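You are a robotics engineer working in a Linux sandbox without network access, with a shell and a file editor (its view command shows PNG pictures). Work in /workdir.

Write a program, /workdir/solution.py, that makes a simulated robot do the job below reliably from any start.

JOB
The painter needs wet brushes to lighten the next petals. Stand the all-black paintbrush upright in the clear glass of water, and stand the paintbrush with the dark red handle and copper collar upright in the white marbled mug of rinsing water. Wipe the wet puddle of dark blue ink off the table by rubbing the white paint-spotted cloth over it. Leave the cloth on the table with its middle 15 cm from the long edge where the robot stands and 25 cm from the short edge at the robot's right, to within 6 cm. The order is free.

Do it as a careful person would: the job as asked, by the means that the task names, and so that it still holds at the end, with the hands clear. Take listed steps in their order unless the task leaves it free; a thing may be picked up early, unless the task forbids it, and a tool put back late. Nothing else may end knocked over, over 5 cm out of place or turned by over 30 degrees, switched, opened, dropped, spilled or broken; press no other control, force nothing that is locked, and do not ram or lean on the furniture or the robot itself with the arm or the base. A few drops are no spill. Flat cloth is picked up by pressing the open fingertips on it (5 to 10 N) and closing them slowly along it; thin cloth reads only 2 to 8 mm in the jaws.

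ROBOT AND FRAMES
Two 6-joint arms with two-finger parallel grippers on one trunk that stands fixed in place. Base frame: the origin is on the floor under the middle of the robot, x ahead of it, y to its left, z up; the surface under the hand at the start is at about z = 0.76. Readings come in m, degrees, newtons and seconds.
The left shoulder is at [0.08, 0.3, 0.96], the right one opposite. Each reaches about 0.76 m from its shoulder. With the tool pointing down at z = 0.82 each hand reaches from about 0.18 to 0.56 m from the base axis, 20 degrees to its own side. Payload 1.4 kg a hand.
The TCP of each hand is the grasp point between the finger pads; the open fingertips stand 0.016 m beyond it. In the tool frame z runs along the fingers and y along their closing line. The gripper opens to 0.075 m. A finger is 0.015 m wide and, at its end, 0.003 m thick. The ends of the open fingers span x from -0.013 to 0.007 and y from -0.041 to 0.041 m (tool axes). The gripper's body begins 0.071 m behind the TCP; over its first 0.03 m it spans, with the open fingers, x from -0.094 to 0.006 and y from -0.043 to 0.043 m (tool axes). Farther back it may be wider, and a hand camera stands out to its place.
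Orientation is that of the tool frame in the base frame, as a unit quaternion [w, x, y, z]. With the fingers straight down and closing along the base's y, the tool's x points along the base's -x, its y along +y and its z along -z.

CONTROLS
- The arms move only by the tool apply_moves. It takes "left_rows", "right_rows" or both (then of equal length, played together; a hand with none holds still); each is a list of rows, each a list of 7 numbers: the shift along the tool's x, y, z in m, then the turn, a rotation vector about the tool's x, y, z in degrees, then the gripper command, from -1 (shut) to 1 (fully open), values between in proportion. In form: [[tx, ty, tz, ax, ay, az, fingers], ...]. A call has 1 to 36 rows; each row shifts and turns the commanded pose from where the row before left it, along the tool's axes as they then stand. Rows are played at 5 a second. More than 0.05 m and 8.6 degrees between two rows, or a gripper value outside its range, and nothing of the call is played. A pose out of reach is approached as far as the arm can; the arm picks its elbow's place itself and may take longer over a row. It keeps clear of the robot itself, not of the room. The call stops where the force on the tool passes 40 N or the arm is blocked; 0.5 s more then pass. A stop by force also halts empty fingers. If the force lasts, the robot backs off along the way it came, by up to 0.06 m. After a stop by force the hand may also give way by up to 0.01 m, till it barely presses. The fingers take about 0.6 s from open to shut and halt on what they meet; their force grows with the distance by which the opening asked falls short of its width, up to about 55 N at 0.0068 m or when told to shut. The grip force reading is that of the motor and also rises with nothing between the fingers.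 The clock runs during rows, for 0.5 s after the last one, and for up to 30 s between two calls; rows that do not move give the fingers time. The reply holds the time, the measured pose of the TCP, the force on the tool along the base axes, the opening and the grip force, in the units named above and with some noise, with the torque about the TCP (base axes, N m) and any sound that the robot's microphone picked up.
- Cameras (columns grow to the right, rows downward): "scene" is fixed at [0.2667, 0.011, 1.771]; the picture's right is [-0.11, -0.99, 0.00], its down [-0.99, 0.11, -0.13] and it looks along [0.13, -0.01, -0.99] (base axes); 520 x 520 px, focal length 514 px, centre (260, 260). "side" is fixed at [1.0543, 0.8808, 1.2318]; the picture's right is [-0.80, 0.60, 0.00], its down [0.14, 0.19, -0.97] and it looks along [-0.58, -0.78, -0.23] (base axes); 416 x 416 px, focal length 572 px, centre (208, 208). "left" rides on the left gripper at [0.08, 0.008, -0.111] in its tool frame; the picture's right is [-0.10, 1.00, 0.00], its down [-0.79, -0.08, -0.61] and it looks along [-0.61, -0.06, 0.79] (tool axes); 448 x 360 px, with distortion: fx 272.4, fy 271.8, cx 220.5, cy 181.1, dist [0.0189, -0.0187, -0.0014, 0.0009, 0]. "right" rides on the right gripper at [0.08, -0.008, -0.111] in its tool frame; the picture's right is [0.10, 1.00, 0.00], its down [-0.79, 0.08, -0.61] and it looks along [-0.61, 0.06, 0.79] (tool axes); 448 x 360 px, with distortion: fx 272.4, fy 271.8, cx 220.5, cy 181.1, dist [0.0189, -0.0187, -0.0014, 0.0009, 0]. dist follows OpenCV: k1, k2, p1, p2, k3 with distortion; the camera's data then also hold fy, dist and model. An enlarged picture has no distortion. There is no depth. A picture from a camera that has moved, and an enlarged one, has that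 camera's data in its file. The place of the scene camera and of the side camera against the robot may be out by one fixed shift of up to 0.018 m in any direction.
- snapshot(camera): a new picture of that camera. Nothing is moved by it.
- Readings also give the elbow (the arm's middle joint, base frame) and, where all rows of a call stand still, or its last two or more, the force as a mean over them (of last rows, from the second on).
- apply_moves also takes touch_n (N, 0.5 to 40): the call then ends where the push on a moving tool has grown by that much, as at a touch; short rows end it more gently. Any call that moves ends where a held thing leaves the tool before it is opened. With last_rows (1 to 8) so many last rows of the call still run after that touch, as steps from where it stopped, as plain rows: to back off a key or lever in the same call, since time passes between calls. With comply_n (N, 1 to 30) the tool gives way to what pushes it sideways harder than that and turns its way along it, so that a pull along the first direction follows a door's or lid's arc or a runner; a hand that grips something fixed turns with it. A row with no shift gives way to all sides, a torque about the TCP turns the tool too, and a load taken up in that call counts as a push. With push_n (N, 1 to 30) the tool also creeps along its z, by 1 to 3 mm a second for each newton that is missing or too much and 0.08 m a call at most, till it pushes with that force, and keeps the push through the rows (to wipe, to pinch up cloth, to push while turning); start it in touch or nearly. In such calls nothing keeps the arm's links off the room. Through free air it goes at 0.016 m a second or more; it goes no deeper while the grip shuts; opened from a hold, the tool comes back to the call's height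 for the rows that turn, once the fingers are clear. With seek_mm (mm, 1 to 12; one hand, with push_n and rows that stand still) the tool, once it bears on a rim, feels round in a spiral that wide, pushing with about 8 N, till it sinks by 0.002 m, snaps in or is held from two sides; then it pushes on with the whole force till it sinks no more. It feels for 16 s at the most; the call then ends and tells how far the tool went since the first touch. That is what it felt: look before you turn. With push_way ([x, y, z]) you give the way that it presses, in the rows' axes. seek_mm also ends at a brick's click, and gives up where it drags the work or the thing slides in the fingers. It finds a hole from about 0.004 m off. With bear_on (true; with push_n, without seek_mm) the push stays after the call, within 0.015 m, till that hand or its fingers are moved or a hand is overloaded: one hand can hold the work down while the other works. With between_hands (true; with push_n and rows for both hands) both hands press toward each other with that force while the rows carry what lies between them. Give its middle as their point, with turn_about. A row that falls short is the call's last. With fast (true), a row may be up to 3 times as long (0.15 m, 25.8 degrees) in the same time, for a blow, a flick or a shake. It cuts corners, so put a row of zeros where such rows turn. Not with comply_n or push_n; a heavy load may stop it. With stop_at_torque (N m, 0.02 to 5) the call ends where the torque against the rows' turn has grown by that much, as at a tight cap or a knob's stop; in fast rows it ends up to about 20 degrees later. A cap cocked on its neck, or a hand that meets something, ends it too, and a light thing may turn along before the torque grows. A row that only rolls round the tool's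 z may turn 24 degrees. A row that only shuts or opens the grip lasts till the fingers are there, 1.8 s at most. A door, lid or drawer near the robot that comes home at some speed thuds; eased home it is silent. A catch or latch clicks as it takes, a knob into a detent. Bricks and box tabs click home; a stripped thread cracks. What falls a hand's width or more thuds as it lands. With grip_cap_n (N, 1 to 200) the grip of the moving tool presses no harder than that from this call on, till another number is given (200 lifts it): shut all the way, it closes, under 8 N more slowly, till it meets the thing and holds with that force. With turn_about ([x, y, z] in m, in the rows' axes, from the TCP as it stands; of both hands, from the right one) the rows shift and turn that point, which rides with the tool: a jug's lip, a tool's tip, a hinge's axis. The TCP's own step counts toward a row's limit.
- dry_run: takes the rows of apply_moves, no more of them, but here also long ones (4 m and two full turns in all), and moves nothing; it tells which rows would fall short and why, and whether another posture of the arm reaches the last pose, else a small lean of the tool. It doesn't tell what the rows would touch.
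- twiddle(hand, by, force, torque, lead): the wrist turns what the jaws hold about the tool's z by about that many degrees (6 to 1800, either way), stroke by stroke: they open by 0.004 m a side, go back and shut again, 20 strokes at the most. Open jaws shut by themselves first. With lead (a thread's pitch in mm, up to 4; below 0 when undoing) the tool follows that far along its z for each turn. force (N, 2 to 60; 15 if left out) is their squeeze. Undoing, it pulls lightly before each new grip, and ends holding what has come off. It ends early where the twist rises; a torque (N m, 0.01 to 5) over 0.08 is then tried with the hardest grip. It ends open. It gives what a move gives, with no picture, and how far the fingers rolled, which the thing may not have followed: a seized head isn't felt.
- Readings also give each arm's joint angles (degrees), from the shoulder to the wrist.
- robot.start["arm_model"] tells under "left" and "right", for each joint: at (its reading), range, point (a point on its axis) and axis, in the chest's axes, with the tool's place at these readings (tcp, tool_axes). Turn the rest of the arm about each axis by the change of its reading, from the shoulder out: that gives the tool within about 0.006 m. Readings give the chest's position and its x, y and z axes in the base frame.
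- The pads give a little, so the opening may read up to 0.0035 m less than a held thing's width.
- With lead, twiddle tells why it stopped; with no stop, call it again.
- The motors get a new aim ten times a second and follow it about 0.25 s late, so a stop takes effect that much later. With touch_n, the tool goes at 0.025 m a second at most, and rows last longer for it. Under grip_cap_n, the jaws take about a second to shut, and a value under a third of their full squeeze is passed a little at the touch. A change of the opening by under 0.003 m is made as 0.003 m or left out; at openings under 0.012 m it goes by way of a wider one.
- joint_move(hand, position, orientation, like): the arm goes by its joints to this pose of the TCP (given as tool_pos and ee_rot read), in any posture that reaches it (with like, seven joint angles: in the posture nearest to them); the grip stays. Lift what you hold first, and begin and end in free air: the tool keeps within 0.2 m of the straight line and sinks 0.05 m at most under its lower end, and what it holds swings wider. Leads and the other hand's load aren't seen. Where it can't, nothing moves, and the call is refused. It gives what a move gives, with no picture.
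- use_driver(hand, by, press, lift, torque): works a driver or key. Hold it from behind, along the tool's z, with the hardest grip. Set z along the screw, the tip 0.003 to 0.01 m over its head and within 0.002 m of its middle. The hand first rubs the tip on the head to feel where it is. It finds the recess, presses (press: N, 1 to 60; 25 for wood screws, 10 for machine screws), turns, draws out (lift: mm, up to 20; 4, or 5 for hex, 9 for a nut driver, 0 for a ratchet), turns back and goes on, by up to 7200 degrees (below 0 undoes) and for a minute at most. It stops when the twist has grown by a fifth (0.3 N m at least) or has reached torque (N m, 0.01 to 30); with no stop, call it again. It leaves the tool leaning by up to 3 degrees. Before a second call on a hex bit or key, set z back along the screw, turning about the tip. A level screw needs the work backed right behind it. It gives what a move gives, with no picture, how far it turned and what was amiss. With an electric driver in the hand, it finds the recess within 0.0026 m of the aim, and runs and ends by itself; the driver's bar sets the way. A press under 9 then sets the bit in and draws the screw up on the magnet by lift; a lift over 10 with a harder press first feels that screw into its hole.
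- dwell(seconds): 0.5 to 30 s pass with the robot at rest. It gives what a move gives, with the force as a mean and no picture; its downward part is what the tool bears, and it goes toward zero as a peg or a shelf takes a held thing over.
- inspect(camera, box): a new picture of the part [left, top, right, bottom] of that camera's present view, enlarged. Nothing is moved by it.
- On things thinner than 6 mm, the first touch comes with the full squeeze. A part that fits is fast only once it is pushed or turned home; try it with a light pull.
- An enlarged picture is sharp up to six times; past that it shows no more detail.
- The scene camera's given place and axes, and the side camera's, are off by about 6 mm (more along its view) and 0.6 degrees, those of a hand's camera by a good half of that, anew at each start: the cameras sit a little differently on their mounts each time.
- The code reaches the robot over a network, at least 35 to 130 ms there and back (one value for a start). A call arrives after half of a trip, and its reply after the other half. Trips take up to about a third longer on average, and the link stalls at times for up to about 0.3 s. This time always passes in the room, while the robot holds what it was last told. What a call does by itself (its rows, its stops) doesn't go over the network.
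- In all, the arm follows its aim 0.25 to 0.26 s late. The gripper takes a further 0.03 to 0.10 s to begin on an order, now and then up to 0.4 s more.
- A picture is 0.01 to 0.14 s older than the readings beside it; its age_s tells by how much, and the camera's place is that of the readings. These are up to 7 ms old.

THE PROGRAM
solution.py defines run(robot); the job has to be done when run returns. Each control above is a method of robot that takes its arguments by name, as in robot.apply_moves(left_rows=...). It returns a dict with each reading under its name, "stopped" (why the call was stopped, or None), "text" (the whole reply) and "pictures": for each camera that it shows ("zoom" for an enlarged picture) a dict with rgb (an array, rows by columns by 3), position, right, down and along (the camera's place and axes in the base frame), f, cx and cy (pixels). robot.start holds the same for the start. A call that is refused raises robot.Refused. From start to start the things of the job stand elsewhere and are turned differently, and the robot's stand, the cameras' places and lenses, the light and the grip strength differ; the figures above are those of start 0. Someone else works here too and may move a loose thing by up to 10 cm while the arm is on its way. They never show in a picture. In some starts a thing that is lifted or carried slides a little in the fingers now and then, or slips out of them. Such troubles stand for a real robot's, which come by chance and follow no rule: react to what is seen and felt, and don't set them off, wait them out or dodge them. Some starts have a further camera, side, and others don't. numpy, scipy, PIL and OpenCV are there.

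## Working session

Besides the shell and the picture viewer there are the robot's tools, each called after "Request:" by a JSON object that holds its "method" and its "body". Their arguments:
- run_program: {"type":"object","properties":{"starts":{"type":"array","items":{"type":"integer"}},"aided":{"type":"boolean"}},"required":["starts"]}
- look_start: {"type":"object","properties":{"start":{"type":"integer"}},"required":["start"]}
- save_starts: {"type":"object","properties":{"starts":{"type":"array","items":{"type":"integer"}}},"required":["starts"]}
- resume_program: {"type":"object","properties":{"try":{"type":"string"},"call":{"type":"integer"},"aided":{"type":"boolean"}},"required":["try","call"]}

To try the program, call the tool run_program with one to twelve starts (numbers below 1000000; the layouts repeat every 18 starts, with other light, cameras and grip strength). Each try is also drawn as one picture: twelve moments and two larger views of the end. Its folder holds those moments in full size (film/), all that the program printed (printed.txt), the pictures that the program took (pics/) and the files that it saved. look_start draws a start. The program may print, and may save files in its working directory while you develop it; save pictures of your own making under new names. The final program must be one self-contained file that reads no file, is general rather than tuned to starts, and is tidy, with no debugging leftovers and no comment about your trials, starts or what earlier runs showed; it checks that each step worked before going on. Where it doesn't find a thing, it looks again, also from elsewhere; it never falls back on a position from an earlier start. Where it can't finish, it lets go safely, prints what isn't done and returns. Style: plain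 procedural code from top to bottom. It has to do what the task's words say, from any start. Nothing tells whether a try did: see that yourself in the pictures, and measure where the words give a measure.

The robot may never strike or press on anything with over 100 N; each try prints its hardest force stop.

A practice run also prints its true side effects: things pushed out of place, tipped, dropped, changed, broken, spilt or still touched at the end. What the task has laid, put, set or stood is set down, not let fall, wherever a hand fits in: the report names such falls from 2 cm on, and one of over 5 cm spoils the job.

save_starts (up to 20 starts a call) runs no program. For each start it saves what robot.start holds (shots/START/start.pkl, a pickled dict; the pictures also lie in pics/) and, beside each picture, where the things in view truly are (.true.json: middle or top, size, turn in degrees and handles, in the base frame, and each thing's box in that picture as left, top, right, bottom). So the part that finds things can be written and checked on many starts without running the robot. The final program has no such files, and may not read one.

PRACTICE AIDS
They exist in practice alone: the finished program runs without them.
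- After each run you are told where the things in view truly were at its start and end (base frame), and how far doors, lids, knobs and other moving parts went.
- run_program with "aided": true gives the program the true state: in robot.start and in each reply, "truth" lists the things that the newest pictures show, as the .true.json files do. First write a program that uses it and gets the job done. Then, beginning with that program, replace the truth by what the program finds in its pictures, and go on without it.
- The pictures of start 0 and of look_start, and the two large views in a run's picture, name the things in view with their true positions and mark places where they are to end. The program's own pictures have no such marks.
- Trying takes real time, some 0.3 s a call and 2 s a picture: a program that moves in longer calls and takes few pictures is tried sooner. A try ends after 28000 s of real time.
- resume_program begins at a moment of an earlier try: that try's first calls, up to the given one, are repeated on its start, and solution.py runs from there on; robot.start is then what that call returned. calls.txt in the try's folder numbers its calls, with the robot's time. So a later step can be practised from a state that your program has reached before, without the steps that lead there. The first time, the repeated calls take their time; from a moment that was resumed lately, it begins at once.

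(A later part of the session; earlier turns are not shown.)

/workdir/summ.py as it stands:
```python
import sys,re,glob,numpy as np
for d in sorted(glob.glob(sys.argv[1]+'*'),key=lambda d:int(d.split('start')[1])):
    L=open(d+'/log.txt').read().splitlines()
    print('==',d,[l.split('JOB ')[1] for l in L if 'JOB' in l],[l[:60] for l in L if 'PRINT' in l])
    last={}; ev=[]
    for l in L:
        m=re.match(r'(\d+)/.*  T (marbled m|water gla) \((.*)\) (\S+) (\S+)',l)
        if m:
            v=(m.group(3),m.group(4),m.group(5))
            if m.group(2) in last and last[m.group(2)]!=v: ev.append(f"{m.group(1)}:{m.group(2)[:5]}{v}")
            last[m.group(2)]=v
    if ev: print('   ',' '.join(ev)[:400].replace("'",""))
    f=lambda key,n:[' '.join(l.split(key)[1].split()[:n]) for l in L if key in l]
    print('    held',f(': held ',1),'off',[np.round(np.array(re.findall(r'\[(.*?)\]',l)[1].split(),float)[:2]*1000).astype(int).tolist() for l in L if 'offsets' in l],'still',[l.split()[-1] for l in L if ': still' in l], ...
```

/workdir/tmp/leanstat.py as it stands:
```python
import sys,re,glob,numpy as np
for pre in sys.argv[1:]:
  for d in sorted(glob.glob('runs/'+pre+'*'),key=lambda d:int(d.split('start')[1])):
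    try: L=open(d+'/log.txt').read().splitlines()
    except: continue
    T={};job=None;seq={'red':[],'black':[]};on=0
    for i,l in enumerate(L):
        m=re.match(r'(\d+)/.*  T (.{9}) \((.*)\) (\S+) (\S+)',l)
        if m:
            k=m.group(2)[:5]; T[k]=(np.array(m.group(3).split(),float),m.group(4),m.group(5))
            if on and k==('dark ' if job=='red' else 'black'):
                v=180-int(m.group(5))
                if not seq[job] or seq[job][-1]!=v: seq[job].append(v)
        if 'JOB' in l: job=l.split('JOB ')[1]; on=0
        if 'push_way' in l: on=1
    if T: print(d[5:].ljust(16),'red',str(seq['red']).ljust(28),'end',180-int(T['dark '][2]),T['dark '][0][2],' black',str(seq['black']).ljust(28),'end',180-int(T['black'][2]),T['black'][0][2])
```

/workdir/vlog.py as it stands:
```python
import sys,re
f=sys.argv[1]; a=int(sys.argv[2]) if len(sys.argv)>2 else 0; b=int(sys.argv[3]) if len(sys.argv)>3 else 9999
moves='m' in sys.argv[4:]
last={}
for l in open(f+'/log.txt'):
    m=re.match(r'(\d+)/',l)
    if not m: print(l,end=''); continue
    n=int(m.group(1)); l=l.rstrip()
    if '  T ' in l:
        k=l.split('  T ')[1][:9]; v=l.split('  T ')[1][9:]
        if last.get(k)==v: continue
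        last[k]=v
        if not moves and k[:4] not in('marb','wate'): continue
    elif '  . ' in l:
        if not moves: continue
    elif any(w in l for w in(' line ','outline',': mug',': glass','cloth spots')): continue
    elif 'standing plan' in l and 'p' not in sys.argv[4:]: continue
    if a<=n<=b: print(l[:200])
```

Request:
{"method": "run_program", "body": {"starts": [14,13,999983,15], "aided": true}}

```text
start 14: the program ran to its end; ended at 170 s after 110 calls; force stops 0; side effects: none; picture: runs/021_start14/film.png
truly, at the start (base frame, m): black round brush middle [0.326, 0.12, 0.764], turned -90.0 degrees; water glass middle [0.668, -0.065, 0.806], turned -85.0 degrees; dark red round brush middle [0.371, 0.05, 0.764], turned -90.0 degrees; marbled mug middle [0.555, 0.07, 0.807], turned -39.0 degrees; blotting cloth middle [0.363, -0.222, 0.763], its own corners [[0.271, -0.143, 0.763], [0.284, -0.31, 0.763], [0.45, -0.299, 0.766], [0.438, -0.133, 0.763]], 100% lying open; white table top [0.725, 0.3, 0.76], turned -90.0 degrees; blue grey paint pan middle [0.544, 0.25, 0.766], turned -101.0 degrees; burnt sienna paint pan middle [0.551, 0.288, 0.766], turned -101.0 degrees; lamp black paint pan middle [0.537, 0.212, 0.766], turned -101.0 degrees; sap green paint pan middle [0.558, 0.326, 0.766], turned -101.0 degrees; folding palette middle [0.574, 0.303, 0.766], turned -101.0 degrees; turquoise paint pan middle [0.566, 0.364, 0.766], turned -101.0 degrees; brush tuft middle [0.426, 0.12, 0.764], turned to -0.0 degrees (shut 0.0, open 75.0); rose paint pan middle [0.582, 0.243, 0.766], turned -101.0 degrees; scarlet paint pan middle [0.59, 0.281, 0.766], turned -101.0 degrees; violet paint pan middle [0.575, 0.205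, 0.766], turned -101.0 degrees
truly, at the end (base frame, m): black round brush middle [0.704, -0.069, 0.859], turned 109.0 degrees; water glass middle [0.668, -0.065, 0.806], turned -85.0 degrees; dark red round brush middle [0.568, 0.094, 0.853], turned 127.0 degrees; marbled mug middle [0.555, 0.07, 0.807], turned -39.0 degrees; blotting cloth middle [0.363, -0.222, 0.763], its own corners [[0.271, -0.143, 0.763], [0.284, -0.31, 0.763], [0.45, -0.299, 0.766], [0.438, -0.133, 0.763]], 100% lying open; white table top [0.725, 0.3, 0.76], turned -90.0 degrees; eraser middle [0.58, 0.57, 0.766], turned -20.0 degrees; graphite pencil middle [0.59, 0.645, 0.764], turned 4.0 degrees
truly, parts that move: brush tuft turns from 0 (shut) to 75 (open) degrees: -0 at the start, -0 to -0 on the way, -0 at the end; brush tuft turns from 0 (shut) to 75 (open) degrees: 0 at the start, 0 to 0 on the way, 0 at the end; brush tuft turns from 0 (shut) to 75 (open) degrees: -0 at the start, -0 to -0 on the way, -0 at the end; brush tuft turns from 0 (shut) to 75 (open) degrees: -0 at the start, -0 to -0 on the way, -0 at the end; brush tuft turns from 0 (shut) to 75 (open) degrees: -0 at the start, -0 to -0 on the way, -0 at the end; brush tuft turns from 0 (shut) to 75 (open) degrees: -0 at the start, -0 to -0 on the way, -0 at the end; brush tuft turns from 0 (shut) to 75 (open) degrees: 0.6 at the start, 0.6 to 0.6 on the way, 0.6 at the end; brush tuft turns from 0 (shut) to 75 (open) degrees: -0 at the start, -0 to -0 on the way, -0 at the end

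start 13: the program ran to its end; ended at 160 s after 98 calls; force stops 0; side effects: none; picture: runs/021_start13/film.png
truly, at the start (base frame, m): black round brush middle [0.326, 0.07, 0.764], turned -90.0 degrees; water glass middle [0.678, -0.09, 0.806], turned -148.0 degrees; dark red round brush middle [0.371, 0.0, 0.764], turned -90.0 degrees; marbled mug middle [0.531, 0.046, 0.807], turned 86.0 degrees; blotting cloth middle [0.363, -0.272, 0.763], its own corners [[0.271, -0.193, 0.763], [0.284, -0.36, 0.763], [0.45, -0.349, 0.766], [0.438, -0.183, 0.763]], 100% lying open; white table top [0.725, 0.25, 0.76], turned -90.0 degrees; sap green paint pan middle [0.558, 0.276, 0.766], turned -101.0 degrees; burnt sienna paint pan middle [0.551, 0.238, 0.766], turned -101.0 degrees; turquoise paint pan middle [0.566, 0.314, 0.766], turned -101.0 degrees; blue grey paint pan middle [0.544, 0.2, 0.766], turned -101.0 degrees; ultramarine paint pan middle [0.573, 0.351, 0.766], turned -101.0 degrees; folding palette middle [0.574, 0.253, 0.766], turned -101.0 degrees; lamp black paint pan middle [0.537, 0.162, 0.766], turned -101.0 degrees; orange paint pan middle [0.597, 0.269, 0.766], turned -101.0 degrees; scarlet paint pan middle [0.59, 0.231, 0.766], turned -101.0 degrees; yellow ochre paint pan middle [0.604, 0.306, 0.766], turned -101.0 degrees
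truly, at the end (base frame, m): black round brush middle [0.706, -0.113, 0.859], turned 76.0 degrees; water glass middle [0.678, -0.09, 0.806], turned -148.0 degrees; dark red round brush middle [0.552, 0.013, 0.853], turned 124.0 degrees; marbled mug middle [0.531, 0.046, 0.807], turned 86.0 degrees; blotting cloth middle [0.363, -0.272, 0.763], its own corners [[0.271, -0.193, 0.763], [0.284, -0.36, 0.763], [0.45, -0.349, 0.766], [0.438, -0.183, 0.763]], 100% lying open; white table top [0.725, 0.25, 0.76], turned -90.0 degrees; eraser middle [0.58, 0.52, 0.766], turned -20.0 degrees; graphite pencil middle [0.59, 0.595, 0.764], turned 4.0 degrees
truly, parts that move: brush tuft turns from 0 (shut) to 75 (open) degrees: 0 at the start, 0 to 0 on the way, 0 at the end; brush tuft turns from 0 (shut) to 75 (open) degrees: -0 at the start, -0 to -0 on the way, -0 at the end; brush tuft turns from 0 (shut) to 75 (open) degrees: -0 at the start, -0 to -0 on the way, -0 at the end; brush tuft turns from 0 (shut) to 75 (open) degrees: -0 at the start, -0 to -0 on the way, -0 at the end; brush tuft turns from 0 (shut) to 75 (open) degrees: -0 at the start, -0 to -0 on the way, -0 at the end; brush tuft turns from 0 (shut) to 75 (open) degrees: -0 at the start, -0 to -0 on the way, -0 at the end; brush tuft turns from 0 (shut) to 75 (open) degrees: -0 at the start, -0 to -0 on the way, -0 at the end; brush tuft turns from 0 (shut) to 75 (open) degrees: -0 at the start, -0 to -0 on the way, -0 at the end

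start 999983: the program ran to its end; ended at 553 s after 348 calls; force stops 0; side effects: none; picture: runs/021_start999983/film.png
truly, at the start (base frame, m): black round brush middle [0.376, 0.12, 0.764], turned -90.0 degrees; water glass middle [0.681, -0.07, 0.806], turned -84.0 degrees; dark red round brush middle [0.421, 0.05, 0.764], turned -90.0 degrees; marbled mug middle [0.653, 0.066, 0.807], turned -79.0 degrees; blotting cloth middle [0.413, -0.222, 0.763], its own corners [[0.321, -0.143, 0.763], [0.334, -0.31, 0.763], [0.5, -0.299, 0.766], [0.488, -0.133, 0.763]], 100% lying open; white table top [0.775, 0.3, 0.76], turned -90.0 degrees; brush tuft middle [0.476, 0.12, 0.764], turned to -0.0 degrees (shut 0.0, open 75.0); blue grey paint pan middle [0.594, 0.25, 0.766], turned -101.0 degrees; burnt sienna paint pan middle [0.601, 0.288, 0.766], turned -101.0 degrees; lamp black paint pan middle [0.587, 0.212, 0.766], turned -101.0 degrees; sap green paint pan middle [0.608, 0.326, 0.766], turned -101.0 degrees; turquoise paint pan middle [0.616, 0.364, 0.766], turned -101.0 degrees; folding palette middle [0.624, 0.303, 0.766], turned -101.0 degrees; rose paint pan middle [0.632, 0.243, 0.766], turned -101.0 degrees; scarlet paint pan middle [0.64, 0.281, 0.766], turned -101.0 degrees; violet paint pan middle [0.625, 0.205, 0.766], turned -101.0 degrees
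truly, at the end (base frame, m): black round brush middle [0.376, 0.12, 0.764], turned -90.0 degrees; water glass middle [0.681, -0.07, 0.806], turned -84.0 degrees; dark red round brush middle [0.422, 0.137, 0.764], turned -98.0 degrees; marbled mug middle [0.653, 0.065, 0.807], turned -79.0 degrees; blotting cloth middle [0.413, -0.222, 0.763], its own corners [[0.321, -0.143, 0.763], [0.334, -0.31, 0.763], [0.5, -0.299, 0.766], [0.488, -0.133, 0.763]], 100% lying open; white table top [0.775, 0.3, 0.76], turned -90.0 degrees
truly, parts that move: brush tuft turns from 0 (shut) to 75 (open) degrees: -0 at the start, -0 to -0 on the way, -0 at the end; brush tuft turns from 0 (shut) to 75 (open) degrees: 0 at the start, 0 to 0 on the way, 0 at the end; brush tuft turns from 0 (shut) to 75 (open) degrees: -0 at the start, -0 to -0 on the way, -0 at the end; brush tuft turns from 0 (shut) to 75 (open) degrees: -0 at the start, -0 to -0 on the way, -0 at the end; brush tuft turns from 0 (shut) to 75 (open) degrees: -0 at the start, -0 to -0 on the way, -0 at the end; brush tuft turns from 0 (shut) to 75 (open) degrees: -0.1 at the start, -0.1 to -0.1 on the way, -0.1 at the end; brush tuft turns from 0 (shut) to 75 (open) degrees: -0.1 at the start, -0.1 to -0.1 on the way, -0.1 at the end; brush tuft turns from 0 (shut) to 75 (open) degrees: -0.1 at the start, -0.1 to -0.1 on the way, -0.1 at the end
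the right hand didn't get to its place
the right hand didn't get to its place
the right hand didn't get to its place
the right arm stopped: stopped in row 1 (right hand): the arm was blocked; the commanded pose is now the measured one
the right hand didn't get to its place
the right arm stopped: stopped in row 36 (right hand): the arm was blocked; the commanded pose is now the measured one
the red brush isn't found
the red brush isn't found
the red brush isn't found
the red brush isn't found
the red brush isn't found
the black brush isn't found
the black brush isn't found
the black brush isn't found
the black brush isn't found
the black brush isn't found
the black brush isn't found
Not done: standing the red brush in the mug
Not done: standing the black brush in the glass

start 15: the program ran to its end; ended at 207 s after 134 calls; force stops 0; side effects: none; picture: runs/021_start15/film.png
truly, at the start (base frame, m): black round brush middle [0.276, 0.07, 0.764], turned -90.0 degrees; water glass middle [0.523, -0.243, 0.806], turned 90.0 degrees; dark red round brush middle [0.321, 0.0, 0.764], turned -90.0 degrees; marbled mug middle [0.483, 0.067, 0.807], turned -173.0 degrees; blotting cloth middle [0.313, -0.272, 0.763], its own corners [[0.221, -0.193, 0.763], [0.234, -0.36, 0.763], [0.4, -0.349, 0.766], [0.388, -0.183, 0.763]], 100% lying open; white table top [0.675, 0.25, 0.76], turned -90.0 degrees; sap green paint pan middle [0.508, 0.276, 0.766], turned -101.0 degrees; turquoise paint pan middle [0.516, 0.314, 0.766], turned -101.0 degrees; burnt sienna paint pan middle [0.501, 0.238, 0.766], turned -101.0 degrees; ultramarine paint pan middle [0.523, 0.351, 0.766], turned -101.0 degrees; folding palette middle [0.524, 0.253, 0.766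], turned -101.0 degrees; blue grey paint pan middle [0.494, 0.2, 0.766], turned -101.0 degrees; orange paint pan middle [0.547, 0.269, 0.766], turned -101.0 degrees; yellow ochre paint pan middle [0.554, 0.306, 0.766], turned -101.0 degrees; scarlet paint pan middle [0.54, 0.231, 0.766], turned -101.0 degrees; lamp black paint pan middle [0.487, 0.162, 0.766], turned -101.0 degrees
truly, at the end (base frame, m): black round brush middle [0.554, -0.261, 0.859], turned 29.0 degrees; water glass middle [0.523, -0.243, 0.806], turned 90.0 degrees; dark red round brush middle [0.522, 0.085, 0.853], turned 138.0 degrees; marbled mug middle [0.483, 0.067, 0.807], turned -173.0 degrees; blotting cloth middle [0.313, -0.272, 0.763], its own corners [[0.221, -0.193, 0.763], [0.234, -0.36, 0.763], [0.4, -0.349, 0.766], [0.388, -0.183, 0.763]], 100% lying open; white table top [0.675, 0.25, 0.76], turned -90.0 degrees; eraser middle [0.53, 0.52, 0.766], turned -20.0 degrees; ultramarine paint pan middle [0.523, 0.351, 0.766], turned -101.0 degrees
truly, parts that move: brush tuft turns from 0 (shut) to 75 (open) degrees: 0 at the start, 0 to 2.7 on the way, -0 at the end; brush tuft turns from 0 (shut) to 75 (open) degrees: 0 at the start, 0 to 0 on the way, 0 at the end; brush tuft turns from 0 (shut) to 75 (open) degrees: -0 at the start, -0 to -0 on the way, -0 at the end; brush tuft turns from 0 (shut) to 75 (open) degrees: -0 at the start, -0 to -0 on the way, -0 at the end; brush tuft turns from 0 (shut) to 75 (open) degrees: -0 at the start, -0 to -0 on the way, -0 at the end; brush tuft turns from 0 (shut) to 75 (open) degrees: -0 at the start, -0 to -0 on the way, -0 at the end; brush tuft turns from 0 (shut) to 75 (open) degrees: -0 at the start, -0 to -0 on the way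, -0 at the end; brush tuft turns from 0 (shut) to 75 (open) degrees: -0 at the start, -0 to -0 on the way, -0 at the end
the right hand didn't get to its place
```

```bash
cd /workdir && python3 tmp/leanstat.py 021; python3 summ.py runs/021; python3 tmp/deepstat.py 021 | sort -k2,2 -s
```

```text
021_start13      red [7, 34]                      end 34 0.853  black [6, 27, 31, 33, 36, 39]      end 39 0.859
021_start14      red [8, 9, 33]                   end 33 0.853  black [4, 40]                      end 40 0.859
021_start15      red [4, 5, 33]                   end 33 0.853  black [5, 6, 7, 39]                end 39 0.859
021_start999983  red []                           end 91 0.764  black []                           end 90 0.764
== runs/021_start13 ['puddle', 'cloth_place', 'red', 'black'] []
    held ['0.887', '0.888'] off [[4, 5], [4, 7]] still ['0.932', '0.895', '1.07', '1.05'] pinch [] st ['0.996', '1', '0.998'] plan ['20', '9.68']
== runs/021_start14 ['puddle', 'cloth_place', 'red', 'black'] []
    39:marbl(0.555 0.07 0.808, -39, 0) 40:marbl(0.555 0.07 0.807, -39, 0) 42:marbl(0.555 0.07 0.808, -39, 0) 44:marbl(0.555 0.07 0.807, -39, 0)
    held ['0.869', '0.874'] off [[-1, -15], [-5, -11]] still ['1.01', '0.868', '1.02', '1.01'] pinch [] st ['0.999', '1', '0.999'] plan ['16.8', '9.01']
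== runs/021_start15 ['puddle', 'cloth_place', 'red', 'black', 'black'] ["81/137.6: PRINT the right hand didn't get to its place"]
    held ['0.9', '0.878'] off [[-2, 10], [-14, 6]] still ['0.951', '0.839', '1.02', '1.02'] pinch [] st ['0.998', '1', '0.998'] plan ['30.5', '48.7', '2.31']
== runs/021_start999983 ['puddle', 'cloth_place', 'red', 'red', 'red', 'red', 'red', 'red', 'black', 'black', 'black', 'black', 'black', 'black'] ["43/79.7: PRINT the right hand didn't get to its place", "52/95.8: PRINT the right hand didn't get to its place", "60/106.9: PRINT the right hand didn't get to its place", '65/115.8: PRINT the right arm stopped: stopped in row 1 (rig', "78/134.2: PRINT the right hand didn't get to its place", '81/145.3: PRINT the right arm stopped: stopped in row 36 (ri', "106/188.2: PRINT the red brush isn't found", "130/224.6: PRINT the red brush isn't found", "154/261.0: PRINT the red brush isn't found", "178/297.4: PRINT the red brush isn't found", "202/333.7: PRINT the red brush isn't found", "225/370.4: PRINT the black brush isn't found", "249/406.7: PRINT the black brush isn't found", "273/442.9: PRINT the black brush isn't found", "297/479.3: PRINT the black brush isn't found", "321/515.9: PRINT the black brush isn't found", "346/552.0: PRINT the black brush isn't found", '348/553.1: PRINT Not done: standing the red brush in the mug', '348/553.1: PRINT Not done: standing the black brush in the g']
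    38:marbl(0.655 0.065 0.808, -79, 2) 39:marbl(0.658 0.064 0.809, -79, 6) 41:marbl(0.653 0.065 0.807, -79, 0)
    held ['0.865'] off [[-17, 2]] still ['0.936', '-0.02925'] pinch [] st ['done:', 'done:'] plan ['24.9']
021_start13      bla sw  30 sd  -90 [ 0.68 -0.09]  | along   17 across   -5 dx    9 dy  -15 z 0.995 lean   7 cup 0 | along   21 across    1 dx   17 dy  -13 z 0.901 lean   7 cup 0
021_start14      bla sw  15 sd  -90 [ 0.67 -0.06]  | along   22 across   15 dx   25 dy   -9 z 0.971 lean   6 cup 0 | along   27 across   13 dx   26 dy  -14 z 0.882 lean   6 cup 0
021_start15      bla sw  15 sd  -90 [ 0.52 -0.24]  | along   23 across    5 dx   13 dy  -20 z 0.983 lean   7 cup 0 | along   28 across    7 dx   17 dy  -23 z 0.892 lean   7 cup 0
021_start13      red sw   0 sd  -90 [0.53 0.05]  | along   30 across  -13 dx    7 dy  -32 z 0.988 lean   6 cup 0 | along   35 across  -11 dx   12 dy  -35 z 0.871 lean   7 cup 0
021_start14      red sw  15 sd  -90 [0.56 0.07]  | along    6 across   17 dx   15 dy   10 z 0.973 lean   7 cup 0 | along    8 across   19 dx   18 dy   10 z 0.862 lean   6 cup 0
021_start15      red sw  15 sd  -35 [0.48 0.07]  | along   40 across   -9 dx   40 dy    6 z 0.982 lean   6 cup 0 | along   47 across   -6 dx   46 dy   11 z 0.870 lean   5 cup 0
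```

```bash
cd /workdir && cp src_v1/*.py src/ && python3 vlog.py runs/021_start999983 29 106 m p | cut -c1-190 | grep -v "T black\|T water\|T blot"
```

```text
29/57.5:   . r 5 () [0.353 0.0795 0.878] (0.2 -0.5 -2.7) 0.0049 [61 46 0 67 67 101 -107]
29/57.5:   T dark red  (0.4 0.048 0.856) -108 90
29/59.1: standing plan right 11.3 9.06 15 -65 240 0.16 0.345 0.05647
30/59.1:   . r 33 () [0.579 -0.0674 1.03] (-3.2 -0.2 0.6) 0.0049 [15 24 0 97 -15 57 -3]
30/59.1:   T dark red  (0.579 -0.06 0.975) 138 167
31/66.5:   . r 1 () [0.581 -0.0673 1.01] (-4.3 -0.6 -0.3) 0.0049 [15 25 0 98 -15 57 -4]
31/66.5:   T dark red  (0.58 -0.061 0.959) 138 166
32/67.3: cup [-0.001 0 0]
32/67.3: held 0.865 0.913 0.968 0.00598 0.05819 -2.082e-17 10.5 0.01281
32/67.3: offsets [-0.008087 0.007925 0] [-0.01736 0.00206 0]
33/67.3:   . r 1 () [0.581 -0.0684 1.02] (-1.2 -0.6 -3.3) 0.0049 [15 25 0 96 -12 58 -4]
33/67.3:   T dark red  (0.579 -0.062 0.962) 137 165
34/68.4:   . r 9 () [0.679 0.0551 1.04] (-5.1 -3.6 -0.2) 0.0049 [25 67 0 19 20 67 -2]
34/68.4:   T dark red  (0.671 0.066 0.98) 138 167
35/70.8:   . r 1 () [0.677 0.0602 1.05] (-1.6 -0.2 1.4) 0.0049 [25 68 0 16 20 67 -2]
35/70.8:   T dark red  (0.672 0.066 0.986) 138 168
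36/71.6:   . r 1 () [0.676 0.0611 1.04] (-2.6 0.4 1.8) 0.0049 [25 68 0 16 20 67 -2]
36/71.6:   T dark red  (0.673 0.064 0.985) 138 168
37/72.4: still 0.72 4.94e+05 0.936
38/72.4:   . r 12 () [0.686 0.0659 0.921] (-13.5 -5.5 2.6) 0.0049 [25 68 0 44 -8 66 0]
38/72.4:   T dark red  (0.685 0.07 0.867) 137 165
38/72.4:   T marbled m (0.655 0.065 0.808) -79 2
39/75.6:   . r 1 () [0.687 0.064 0.909] (-3.8 -0.2 1.1) 0.0049 [25 69 0 44 -7 66 -1]
39/75.6:   T dark red  (0.687 0.067 0.854) 137 165
39/75.6:   T marbled m (0.658 0.064 0.809) -79 6
40/76.4: still 0.497 3.61e+05 -0.02925
41/76.4:   . r 5 () [0.686 0.0645 0.994] (-3.6 -1.1 2) 0.0049 [25 73 0 16 18 68 -1]
41/76.4:   T dark red  (0.68 0.066 0.936) 135 164
41/76.4:   T marbled m (0.653 0.065 0.807) -79 0
42/78.1:   . r 2 () [0.686 0.0622 0.975] (0.2 -0.1 -1.9) 0.0049 [25 76 0 13 21 68 -1]
42/78.1:   T dark red  (0.682 0.063 0.938) 135 164
43/78.9:   . r 3 () [0.687 0.0602 0.995] (-1 0.2 -3.4) 0.0046 [25 74 0 13 20 68 -1]
43/78.9:   T dark red  (0.682 0.06 0.938) 135 164
43/79.7: PRINT the right hand didn't get to its place
44/79.7:   T dark red  (0.681 0.059 0.932) 135 164
44/80.8: lay [0.33 0.16 0.764] 0 43.3
45/80.8:   . r 36 () [0.539 0.148 0.997] (5.2 5.4 4.6) 0.0046 [45 71 0 2 65 84 -101]
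45/80.8:   T dark red  (0.584 0.122 0.965) -126 98
46/88.7:   . r 8 () [0.382 0.171 0.851] (3.7 7.6 3.2) 0.0046 [63 83 0 2 88 102 -115]
46/88.7:   T dark red  (0.433 0.147 0.829) -97 87
47/91.0:   . r 1 () [0.378 0.173 0.846] (3.7 7.6 3.5) 0.0046 [63 83 0 2 88 102 -115]
47/91.0:   T dark red  (0.431 0.148 0.824) -97 88
48/91.8:   . r 1 () [0.378 0.173 0.846] (4 7.7 3.7) 0.0046 [63 83 0 2 88 102 -115]
49/92.6:   . r 1 () [0.378 0.173 0.846] (3.1 7.3 3.1) 0.0046 [63 83 0 2 88 102 -115]
50/93.4:   . r 2 () [0.369 0.173 0.828] (3.2 6.5 2.8) 0.0046 [64 85 0 2 88 102 -114]
50/93.4:   T dark red  (0.422 0.148 0.806) -97 88
51/94.2:   . r 2 () [0.369 0.173 0.828] (4.2 6.8 2.1) 0.0046 [64 85 0 2 88 102 -114]
52/95.0:   . r 2 () [0.369 0.173 0.828] (3.6 7.4 2) 0.0046 [64 85 0 2 88 102 -114]
52/95.8: PRINT the right hand didn't get to its place
53/96.9: lay [0.33 0.16 0.764] 0 40
54/96.9:   . r 22 () [0.368 0.171 0.829] (1 1.8 2.1) 0.0046 [64 85 0 1 89 100 -112]
54/96.9:   T dark red  (0.418 0.146 0.806) -99 89
55/102.0:   . r 1 () [0.368 0.171 0.829] (0.9 2.8 2) 0.0046 [64 85 0 1 89 100 -112]
56/102.8:   . r 1 () [0.368 0.171 0.829] (0.5 2.8 2.4) 0.0046 [64 85 0 1 89 100 -112]
57/103.7:   . r 1 () [0.368 0.171 0.829] (0.7 2.3 2.2) 0.0046 [64 85 0 1 89 100 -112]
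58/104.5:   . r 2 () [0.368 0.171 0.829] (0.7 2.3 2.4) 0.0046 [64 85 0 1 89 100 -112]
59/105.2:   . r 2 () [0.368 0.171 0.829] (0.9 1.3 1.7) 0.0046 [64 85 0 1 89 100 -112]
60/106.0:   . r 2 () [0.368 0.171 0.829] (1.1 1.3 1.7) 0.0046 [64 85 0 1 89 100 -112]
60/106.9: PRINT the right hand didn't get to its place
61/108.0: lay [0.33 0.16 0.764] 0 40
62/108.0:   . r 22 () [0.364 0.177 0.846] (0.6 2.1 1.7) 0.0049 [65 84 0 1 89 101 -110]
62/108.0:   T dark red  (0.413 0.152 0.824) -101 88
63/112.9:   . r 1 () [0.364 0.177 0.846] (0 2.9 2.2) 0.0049 [65 84 0 1 89 101 -110]
64/113.7:   . r 1 () [0.364 0.177 0.846] (0 3.7 1.7) 0.0049 [65 84 0 1 89 101 -110]
65/114.5:   . r 1 () [0.363 0.178 0.847] (-0.3 -0.4 -0.1) 0.0049 [65 83 0 1 89 101 -110] stopped in row 1 (right hand): the arm was blocked; the commanded pose is now the measured one
65/114.5:   T dark red  (0.413 0.152 0.824) -101 89
65/115.8: PRINT the right arm stopped: stopped in row 1 (right hand): the arm was blocked; the commanded pose is now the measured one
66/116.9: lay [0.33 0.16 0.764] 0 40.2
67/116.9:   . r 22 () [0.374 0.177 0.851] (-0.8 -0.8 1.1) 0.0049 [64 83 0 1 89 101 -115]
67/116.9:   T dark red  (0.424 0.155 0.828) -97 88
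68/122.0:   . r 1 () [0.374 0.177 0.851] (-0.9 -1.3 1.1) 0.0049 [64 83 0 1 89 101 -115]
69/122.8:   . r 1 () [0.374 0.173 0.838] (-1.4 -2.1 0.7) 0.0049 [64 85 0 1 89 102 -114]
69/122.8:   T dark red  (0.424 0.151 0.816) -97 88
70/123.7:   . r 1 () [0.374 0.173 0.838] (-1.3 -2.7 1.2) 0.0049 [64 85 0 1 89 102 -114]
71/124.5:   . r 2 () [0.374 0.173 0.838] (-1.4 -1.8 1.1) 0.0049 [64 85 0 1 89 102 -114]
72/125.3:   . r 2 () [0.373 0.17 0.825] (-1.7 -2.7 0.9) 0.0049 [64 86 0 0 89 102 -114]
72/125.3:   T dark red  (0.423 0.146 0.803) -97 89
73/126.1:   . r 2 () [0.372 0.166 0.813] (-0.8 -1 1.6) 0.0049 [64 87 0 0 89 102 -114]
73/126.1:   T dark red  (0.422 0.142 0.792) -97 89
74/127.0:   . r 12 (push_n) [0.372 0.163 0.804] (-0.8 -1.2 1.4) 0.0049 [64 88 0 0 89 102 -114]
74/127.0:   T dark red  (0.422 0.139 0.782) -98 89
75/130.0:   . r 3 () [0.372 0.161 0.799] (-0.7 -1.9 1.2) 0.0378 [63 89 0 0 89 102 -114]
75/130.0:   T dark red  (0.422 0.137 0.764) -98 89
76/131.4:   . r 3 () [0.372 0.161 0.799] (-2.8 -1.4 0.4) 0.0378 [63 89 0 0 89 102 -114]
77/132.2:   . r 3 () [0.372 0.161 0.799] (-0.8 -3.5 -1.5) 0.0378 [64 89 0 1 89 102 -114]
78/133.2:   . r 3 () [0.372 0.165 0.813] (-1.3 -4.1 -2.5) 0.0378 [64 87 0 1 89 102 -113]
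78/134.2: PRINT the right hand didn't get to its place
80/135.3:   . r 3 () [0.372 0.165 0.813] (-0.6 -4.1 -2.5) 0.0489 [64 87 0 1 89 102 -113]
81/136.8:   . r 36 () [0.444 -0.663 0.96] (-4 2.4 -3.1) 0.0748 [-40 69 0 1 89 93 -34] stopped in row 36 (right hand): the arm was blocked; the commanded pose is now the measured one
81/145.3: PRINT the right arm stopped: stopped in row 36 (right hand): the arm was blocked; the commanded pose is now the measured one
83/146.4:   . r 3 () [0.444 -0.663 0.96] (-3.5 2.5 -2.7) 0.0748 [-40 69 0 1 89 93 -34]
84/147.6:   . r 22 () [0.215 -0.569 0.99] (2.7 -2.8 1.3) 0.0748 [-60 10 0 90 72 90 0]
85/152.7: JOB red
94/152.7:   . r 22 () [0.386 -0.388 0.985] (-0.7 -0.3 0.8) 0.0748 [-16 24 0 74 81 90 5]
96/162.3:   . r 22 () [0.342 -0.129 0.977] (-0.9 -1.9 -0.3) 0.0748 [30 23 0 77 80 90 10]
101/169.0:   . r 22 () [0.214 -0.566 0.991] (2.4 -2.8 1.4) 0.0748 [-60 10 0 90 72 90 0]
102/176.1:   . l 22 () [0.384 0.213 0.981] (-4.6 1.5 -2.6) 0.0751 [15 24 0 75 81 90 -4]
106/181.2:   . l 22 () [0.221 0.568 0.991] (1.4 2.6 0.4) 0.0751 [-59 11 0 89 72 90 0]
106/188.2: PRINT the red brush isn't found
```

View /workdir/runs/021_start999983/film.png

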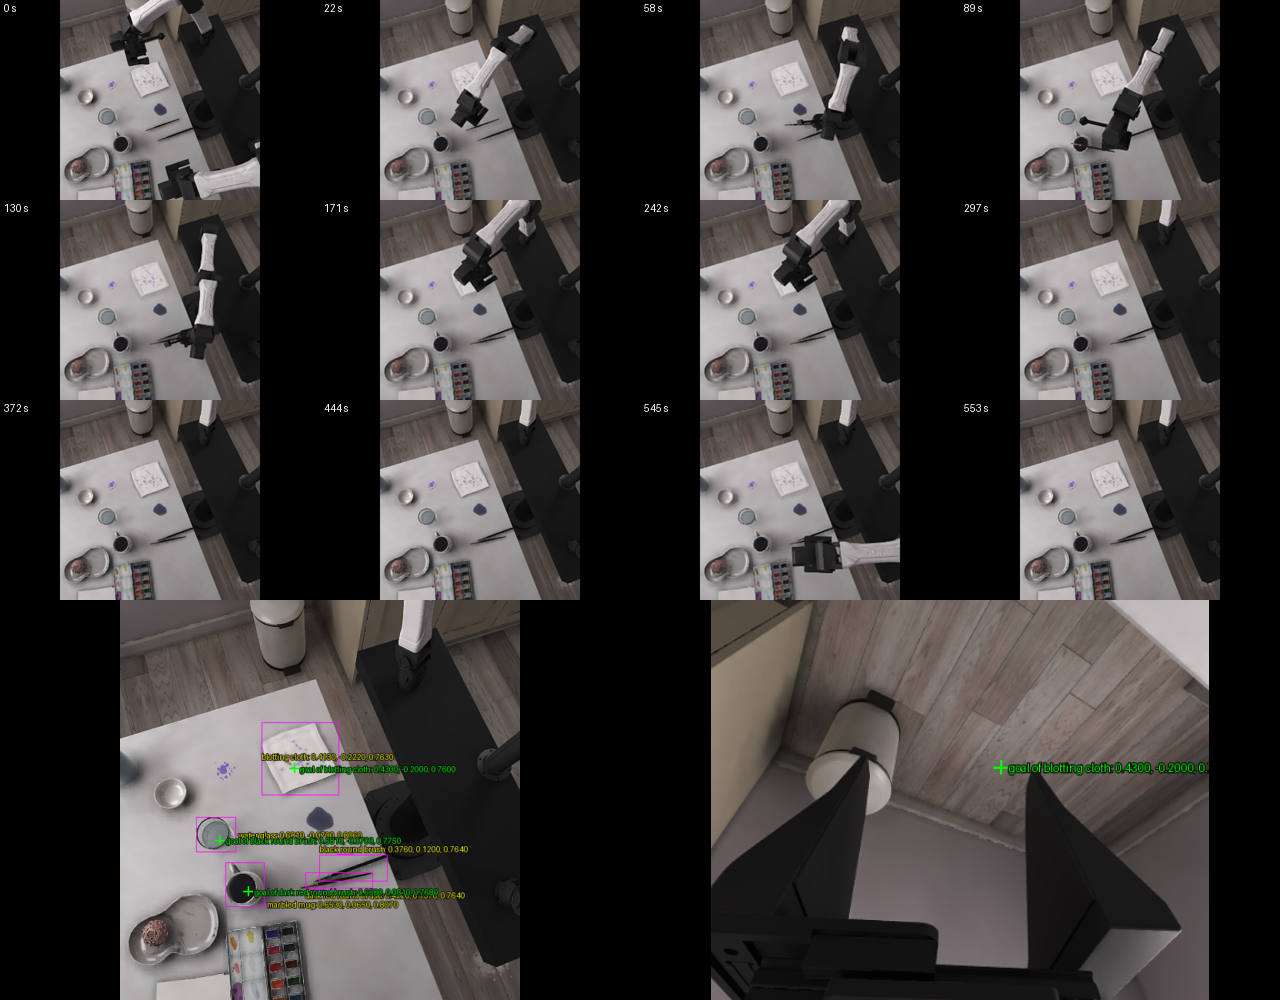

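```bash
cd /workdir && cat > tmp/elbow.py <<'EOF'
import sys,re,glob,numpy as np
for pre in sys.argv[1:]:
  for d in sorted(glob.glob('runs/'+pre+'*'),key=lambda d:int(d.split('start')[1])):
    Q=[]
    for l in open(d+'/log.txt'):
        m=re.match(r'(\d+)/.*  \. (\w) .*\[([-\d ]+)\]',l)
        if m: Q.append([int(m.group(1))]+[int(x) for x in m.group(3).split()])
    Q=np.array(Q); q=np.delete(Q[:,1:],2,1)
    print(d[5:].ljust(16),'min',q.min(0),'max',q.max(0),'elbow<30 at',Q[Q[:,4]<30,0].tolist())
EOF
python3 tmp/elbow.py 016 018 019 020; python3 vlog.py runs/021_start15 60 95 m p | cut -c1-170 | grep -v "T dark\|T water\|T blot\|T marb"; grep -n "joint_move" exp*.py | head
```

```text
016_start101     min [ -61   10   29  -26   57 -111] max [ 70  65  95  82 129  54] elbow<30 at [35]
016_start202     min [ -61    6   25  -50   52 -110] max [ 74  67 122  86 127  11] elbow<30 at [104]
016_start303     min [ -60    1   66  -76   10 -113] max [ 62  45 132  80  92  73] elbow<30 at []
016_start404     min [ -60   -9   50  -71   72 -113] max [ 66  54 144  82 102  44] elbow<30 at []
016_start505     min [ -60    3   19  -77   31 -110] max [ 65  63 134  81 102  39] elbow<30 at [37]
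016_start606     min [ -60   10   36  -54   33 -110] max [ 68  59 127  83 102   8] elbow<30 at []
016_start707     min [ -60  -12   77  -85   35 -114] max [ 61  44 149  80  94   4] elbow<30 at []
016_start808     min [ -60    5   47  -76   28 -110] max [ 68  54 132  81 102  43] elbow<30 at []
018_start1234    min [ -61   -6   26  -51   49 -112] max [ 70  60 129  80 113  21] elbow<30 at [33, 35]
018_start2345    min [ -60   -4   75  -84   13 -115] max [ 63  47 142  80 134  10] elbow<30 at []
018_start13579   min [ -60   10   29  -18   47 -113] max [ 73  64 122  81 102   8] elbow<30 at [101]
018_start24680   min [ -60    7   23  -47   79 -111] max [ 68  61 119  81 113  14] elbow<30 at [30, 31, 33]
018_start31415   min [ -60    2   75  -77   12 -116] max [ 68  44 134  80 151  86] elbow<30 at []
018_start86420   min [ -60   10   27  -27   18 -113] max [ 68  61 113  80 102   6] elbow<30 at [39]
018_start161803  min [ -61   10   51  -71   13 -111] max [ 63  54 118  81 102  38] elbow<30 at []
018_start271828  min [ -60    8   46  -40   31 -112] max [ 70  64 116  81 104  18] elbow<30 at []
018_start577215  min [ -60  -13   14  -72   50 -110] max [ 68  67 142  87 102  11] elbow<30 at [32, 33, 34, 35]
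018_start999983  min [ -60   10   16  -27   56 -110] max [ 70  68  97  80 102  40] elbow<30 at [35, 36, 37]
019_start13      min [ -60    1   50  -56   39 -112] max [ 63  62 130  81 102  13] elbow<30 at []
019_start14      min [ -61   10   48  -51   39 -111] max [ 68  62 116  80 148  87] elbow<30 at []
019_start15      min [ -61    1   67  -86    8 -111] max [ 63  46 135  80  91  44] elbow<30 at []
019_start271828  min [ -60   10   28  -27   17 -108] max [ 70  63 110  80 114  10] elbow<30 at [33]
019_start577215  min [ -61   10   35  -76    9 -111] max [ 68  60 126  87 102  13] elbow<30 at []
019_start999983  min [ -60   10   18  -21   40 -110] max [ 70  67  99  80 102  39] elbow<30 at [33, 34, 35, 99]
020_start0       min [ -61    8   17  -44   16 -110] max [ 65  73 129  81 142   1] elbow<30 at [78, 79, 80]
020_start13      min [ -61    6   62  -47   82 -114] max [ 61  46 130  82 145  37] elbow<30 at []
020_start16      min [ -60    0   42  -53   57 -114] max [ 56  58 139  80 102  44] elbow<30 at []
60/94.0: standing red 0.998 0.04719 36 6 38
60/94.0: JOB black
61/94.0: standing plan right 398 1.28 30 0 240 0.085 0.551 0.03634
61/94.0: standing plan right 2.22e+03 4.89 15 0 0 0.16 0.658 0.03035
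61/94.0: standing plan right 1.86e+03 4 15 0 0 0.16 0.658 0.03035
61/94.0: standing plan right 2.69e+03 8.85 15 0 0 0.16 0.658 0.03035
61/94.0: standing plan right 272 1.28 30 0 240 0.085 0.551 0.03634
61/94.0: pick plan black [0.175 0.079 0.764] 0 3.67 48.7 right 180 12 0.08 lay_brush_down
62/94.0:   . r 26 () [0.277 0.0766 0.871] (-8.2 -9.6 -1) 0.0749 [52 54 0 54 79 80 52]
63/104.5: handle 0.971 ([0.01301 0.002599 0] -1.5 0.002786 0.006)
64/104.5:   . r 3 () [0.273 0.0818 0.804] (1.2 2.1 0.9) 0.0499 [53 58 0 62 67 80 52]
65/105.7: handle 0.954 ([0.005918 -0.003511 0] -0.5 0.00426 0.006)
66/105.7:   . r 1 () [0.275 0.0789 0.797] (-4.7 -4.9 0.4) 0.0369 [52 60 0 60 68 80 51]
67/107.2:   . r 14 (push_n) [0.273 0.0804 0.78] (3.6 2.9 5) 0.0369 [53 61 0 62 64 80 52]
68/110.5:   . r 8 (grip_cap_n) [0.274 0.0865 0.779] (3.8 3.9 4.6) 0.0081 [53 60 0 63 63 79 52]
68/110.5:   T black rou (0.276 0.082 0.764) -89 90
69/114.5:   . r 3 (grip_cap_n) [0.274 0.0865 0.779] (3.1 3.7 4.8) 0.0081 [53 60 0 63 63 79 52]
69/115.6: hold {name:black end:[0.07507 8.823e-34 0.02909] way:[-0.978 -1.106e-32 -0.208]} 0.0081
70/115.6:   . r 5 () [0.288 0.0799 0.871] (-6.2 -6.1 -0.9) 0.0081 [51 61 0 41 87 81 51]
70/115.6:   T black rou (0.289 0.076 0.856) -88 90
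71/117.2:   . r 1 () [0.291 0.0827 0.872] (2.6 4.2 0.4) 0.0081 [51 61 0 39 87 81 51]
71/117.2:   T black rou (0.291 0.079 0.856) -88 90
72/117.9:   . r 1 () [0.291 0.0825 0.872] (7.2 10 0.9) 0.0081 [51 61 0 40 87 81 51]
72/117.9:   T black rou (0.292 0.078 0.855) -88 90
72/118.7: lay [0.33 0.04 0.764] 120 12.5
73/118.7:   . r 36 () [0.378 0.133 0.922] (-1.1 -2.4 1.5) 0.0081 [55 66 0 16 80 85 -37]
73/118.7:   T black rou (0.381 0.129 0.906) 3 65
74/126.6:   . r 8 () [0.285 0.112 0.842] (0.1 -2.7 -0.5) 0.0081 [68 70 0 29 87 98 -49]
74/126.6:   T black rou (0.293 0.107 0.829) 29 92
75/128.7:   . r 2 () [0.289 0.11 0.808] (2 4.5 1) 0.0081 [68 72 0 34 82 99 -51]
75/128.7:   T black rou (0.297 0.104 0.796) 31 94
76/129.7:   . r 1 () [0.289 0.111 0.792] (-4.1 -11.5 0.1) 0.0081 [68 74 0 34 80 99 -51]
76/129.7:   T black rou (0.297 0.105 0.781) 31 94
77/130.4:   . r 12 (push_n) [0.291 0.11 0.776] (3 8.6 3.8) 0.0081 [68 73 0 38 76 100 -51]
77/130.4:   T black rou (0.298 0.104 0.765) 32 91
78/133.4:   . r 3 () [0.293 0.112 0.777] (1.3 1.1 0.4) 0.038 [68 73 0 38 75 100 -51]
78/133.4:   T black rou (0.298 0.103 0.765) 32 90
79/135.2:   . r 3 () [0.291 0.116 0.815] (-3.5 -9.7 0.9) 0.038 [68 75 0 25 86 100 -51]
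80/136.1:   . r 2 () [0.289 0.118 0.816] (3.4 3 -0.9) 0.038 [69 75 0 25 86 100 -51]
81/136.9:   . r 2 () [0.288 0.118 0.816] (1.1 -2.9 -2.3) 0.038 [69 75 0 25 86 100 -51]
81/137.6: PRINT the right hand didn't get to its place
83/138.7:   . r 3 () [0.286 0.117 0.816] (2.6 5 -1.7) 0.0489 [69 75 0 26 87 100 -51]
84/139.8:   . r 36 () [0.349 -0.518 1.03] (2.2 -2.2 2.2) 0.0749 [-34 12 0 79 69 95 -3]
85/147.6:   . r 4 () [0.21 -0.572 1] (2.2 -1.9 -0.1) 0.0749 [-60 11 0 87 74 91 -1]
86/149.0:   . r 1 () [0.211 -0.565 0.992] (1.8 -4.8 2.3) 0.0749 [-60 10 0 90 72 90 0]
87/149.7: JOB black
88/149.7: standing plan right 0.596 1.28 15 -90 270 0.085 0.638 0.05647
88/149.7: standing plan right 0.75 1.28 30 -90 270 0.085 0.642 0.05678
88/149.7: pick plan black [0.343 0.02982 0.764] 122 0.435 2.31 right 119 12 0.05 put_in_cup
89/149.7:   . r 22 () [0.336 0.0552 0.875] (-0.9 -1.5 -0.3) 0.0749 [43 36 0 84 56 79 104]
90/156.9:   . r 1 () [0.328 0.0581 0.867] (0.4 0.3 1.6) 0.0749 [44 36 0 86 54 78 105]
91/157.7: handle 0.945 ([-0.001873 0.002404 0] 120 0.006206 0.008)
92/157.7:   . r 3 () [0.318 0.0714 0.799] (2.7 2.2 0.5) 0.0398 [46 43 0 90 43 78 107]
93/159.3: handle 0.928 ([0.0007407 -0.006476 0] 119 0.004917 0.007)
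94/159.3:   . r 1 () [0.317 0.0672 0.796] (0.8 1.1 -0.1) 0.0369 [45 43 0 91 43 78 107]
95/160.7:   . r 1 () [0.32 0.0635 0.796] (0.6 2.8 -1.8) 0.0369 [45 43 0 91 43 78 106]
exp2.py:2:    q=ik(hand,P,R); r=S['robot'].joint_move(hand=hand,position=list(map(float,P)),orientation=[float(v) for v in np.roll(Rot.from_matrix(R).as_quat(),1)],like=[float(v) for v in np.insert(q,2,0)])
```

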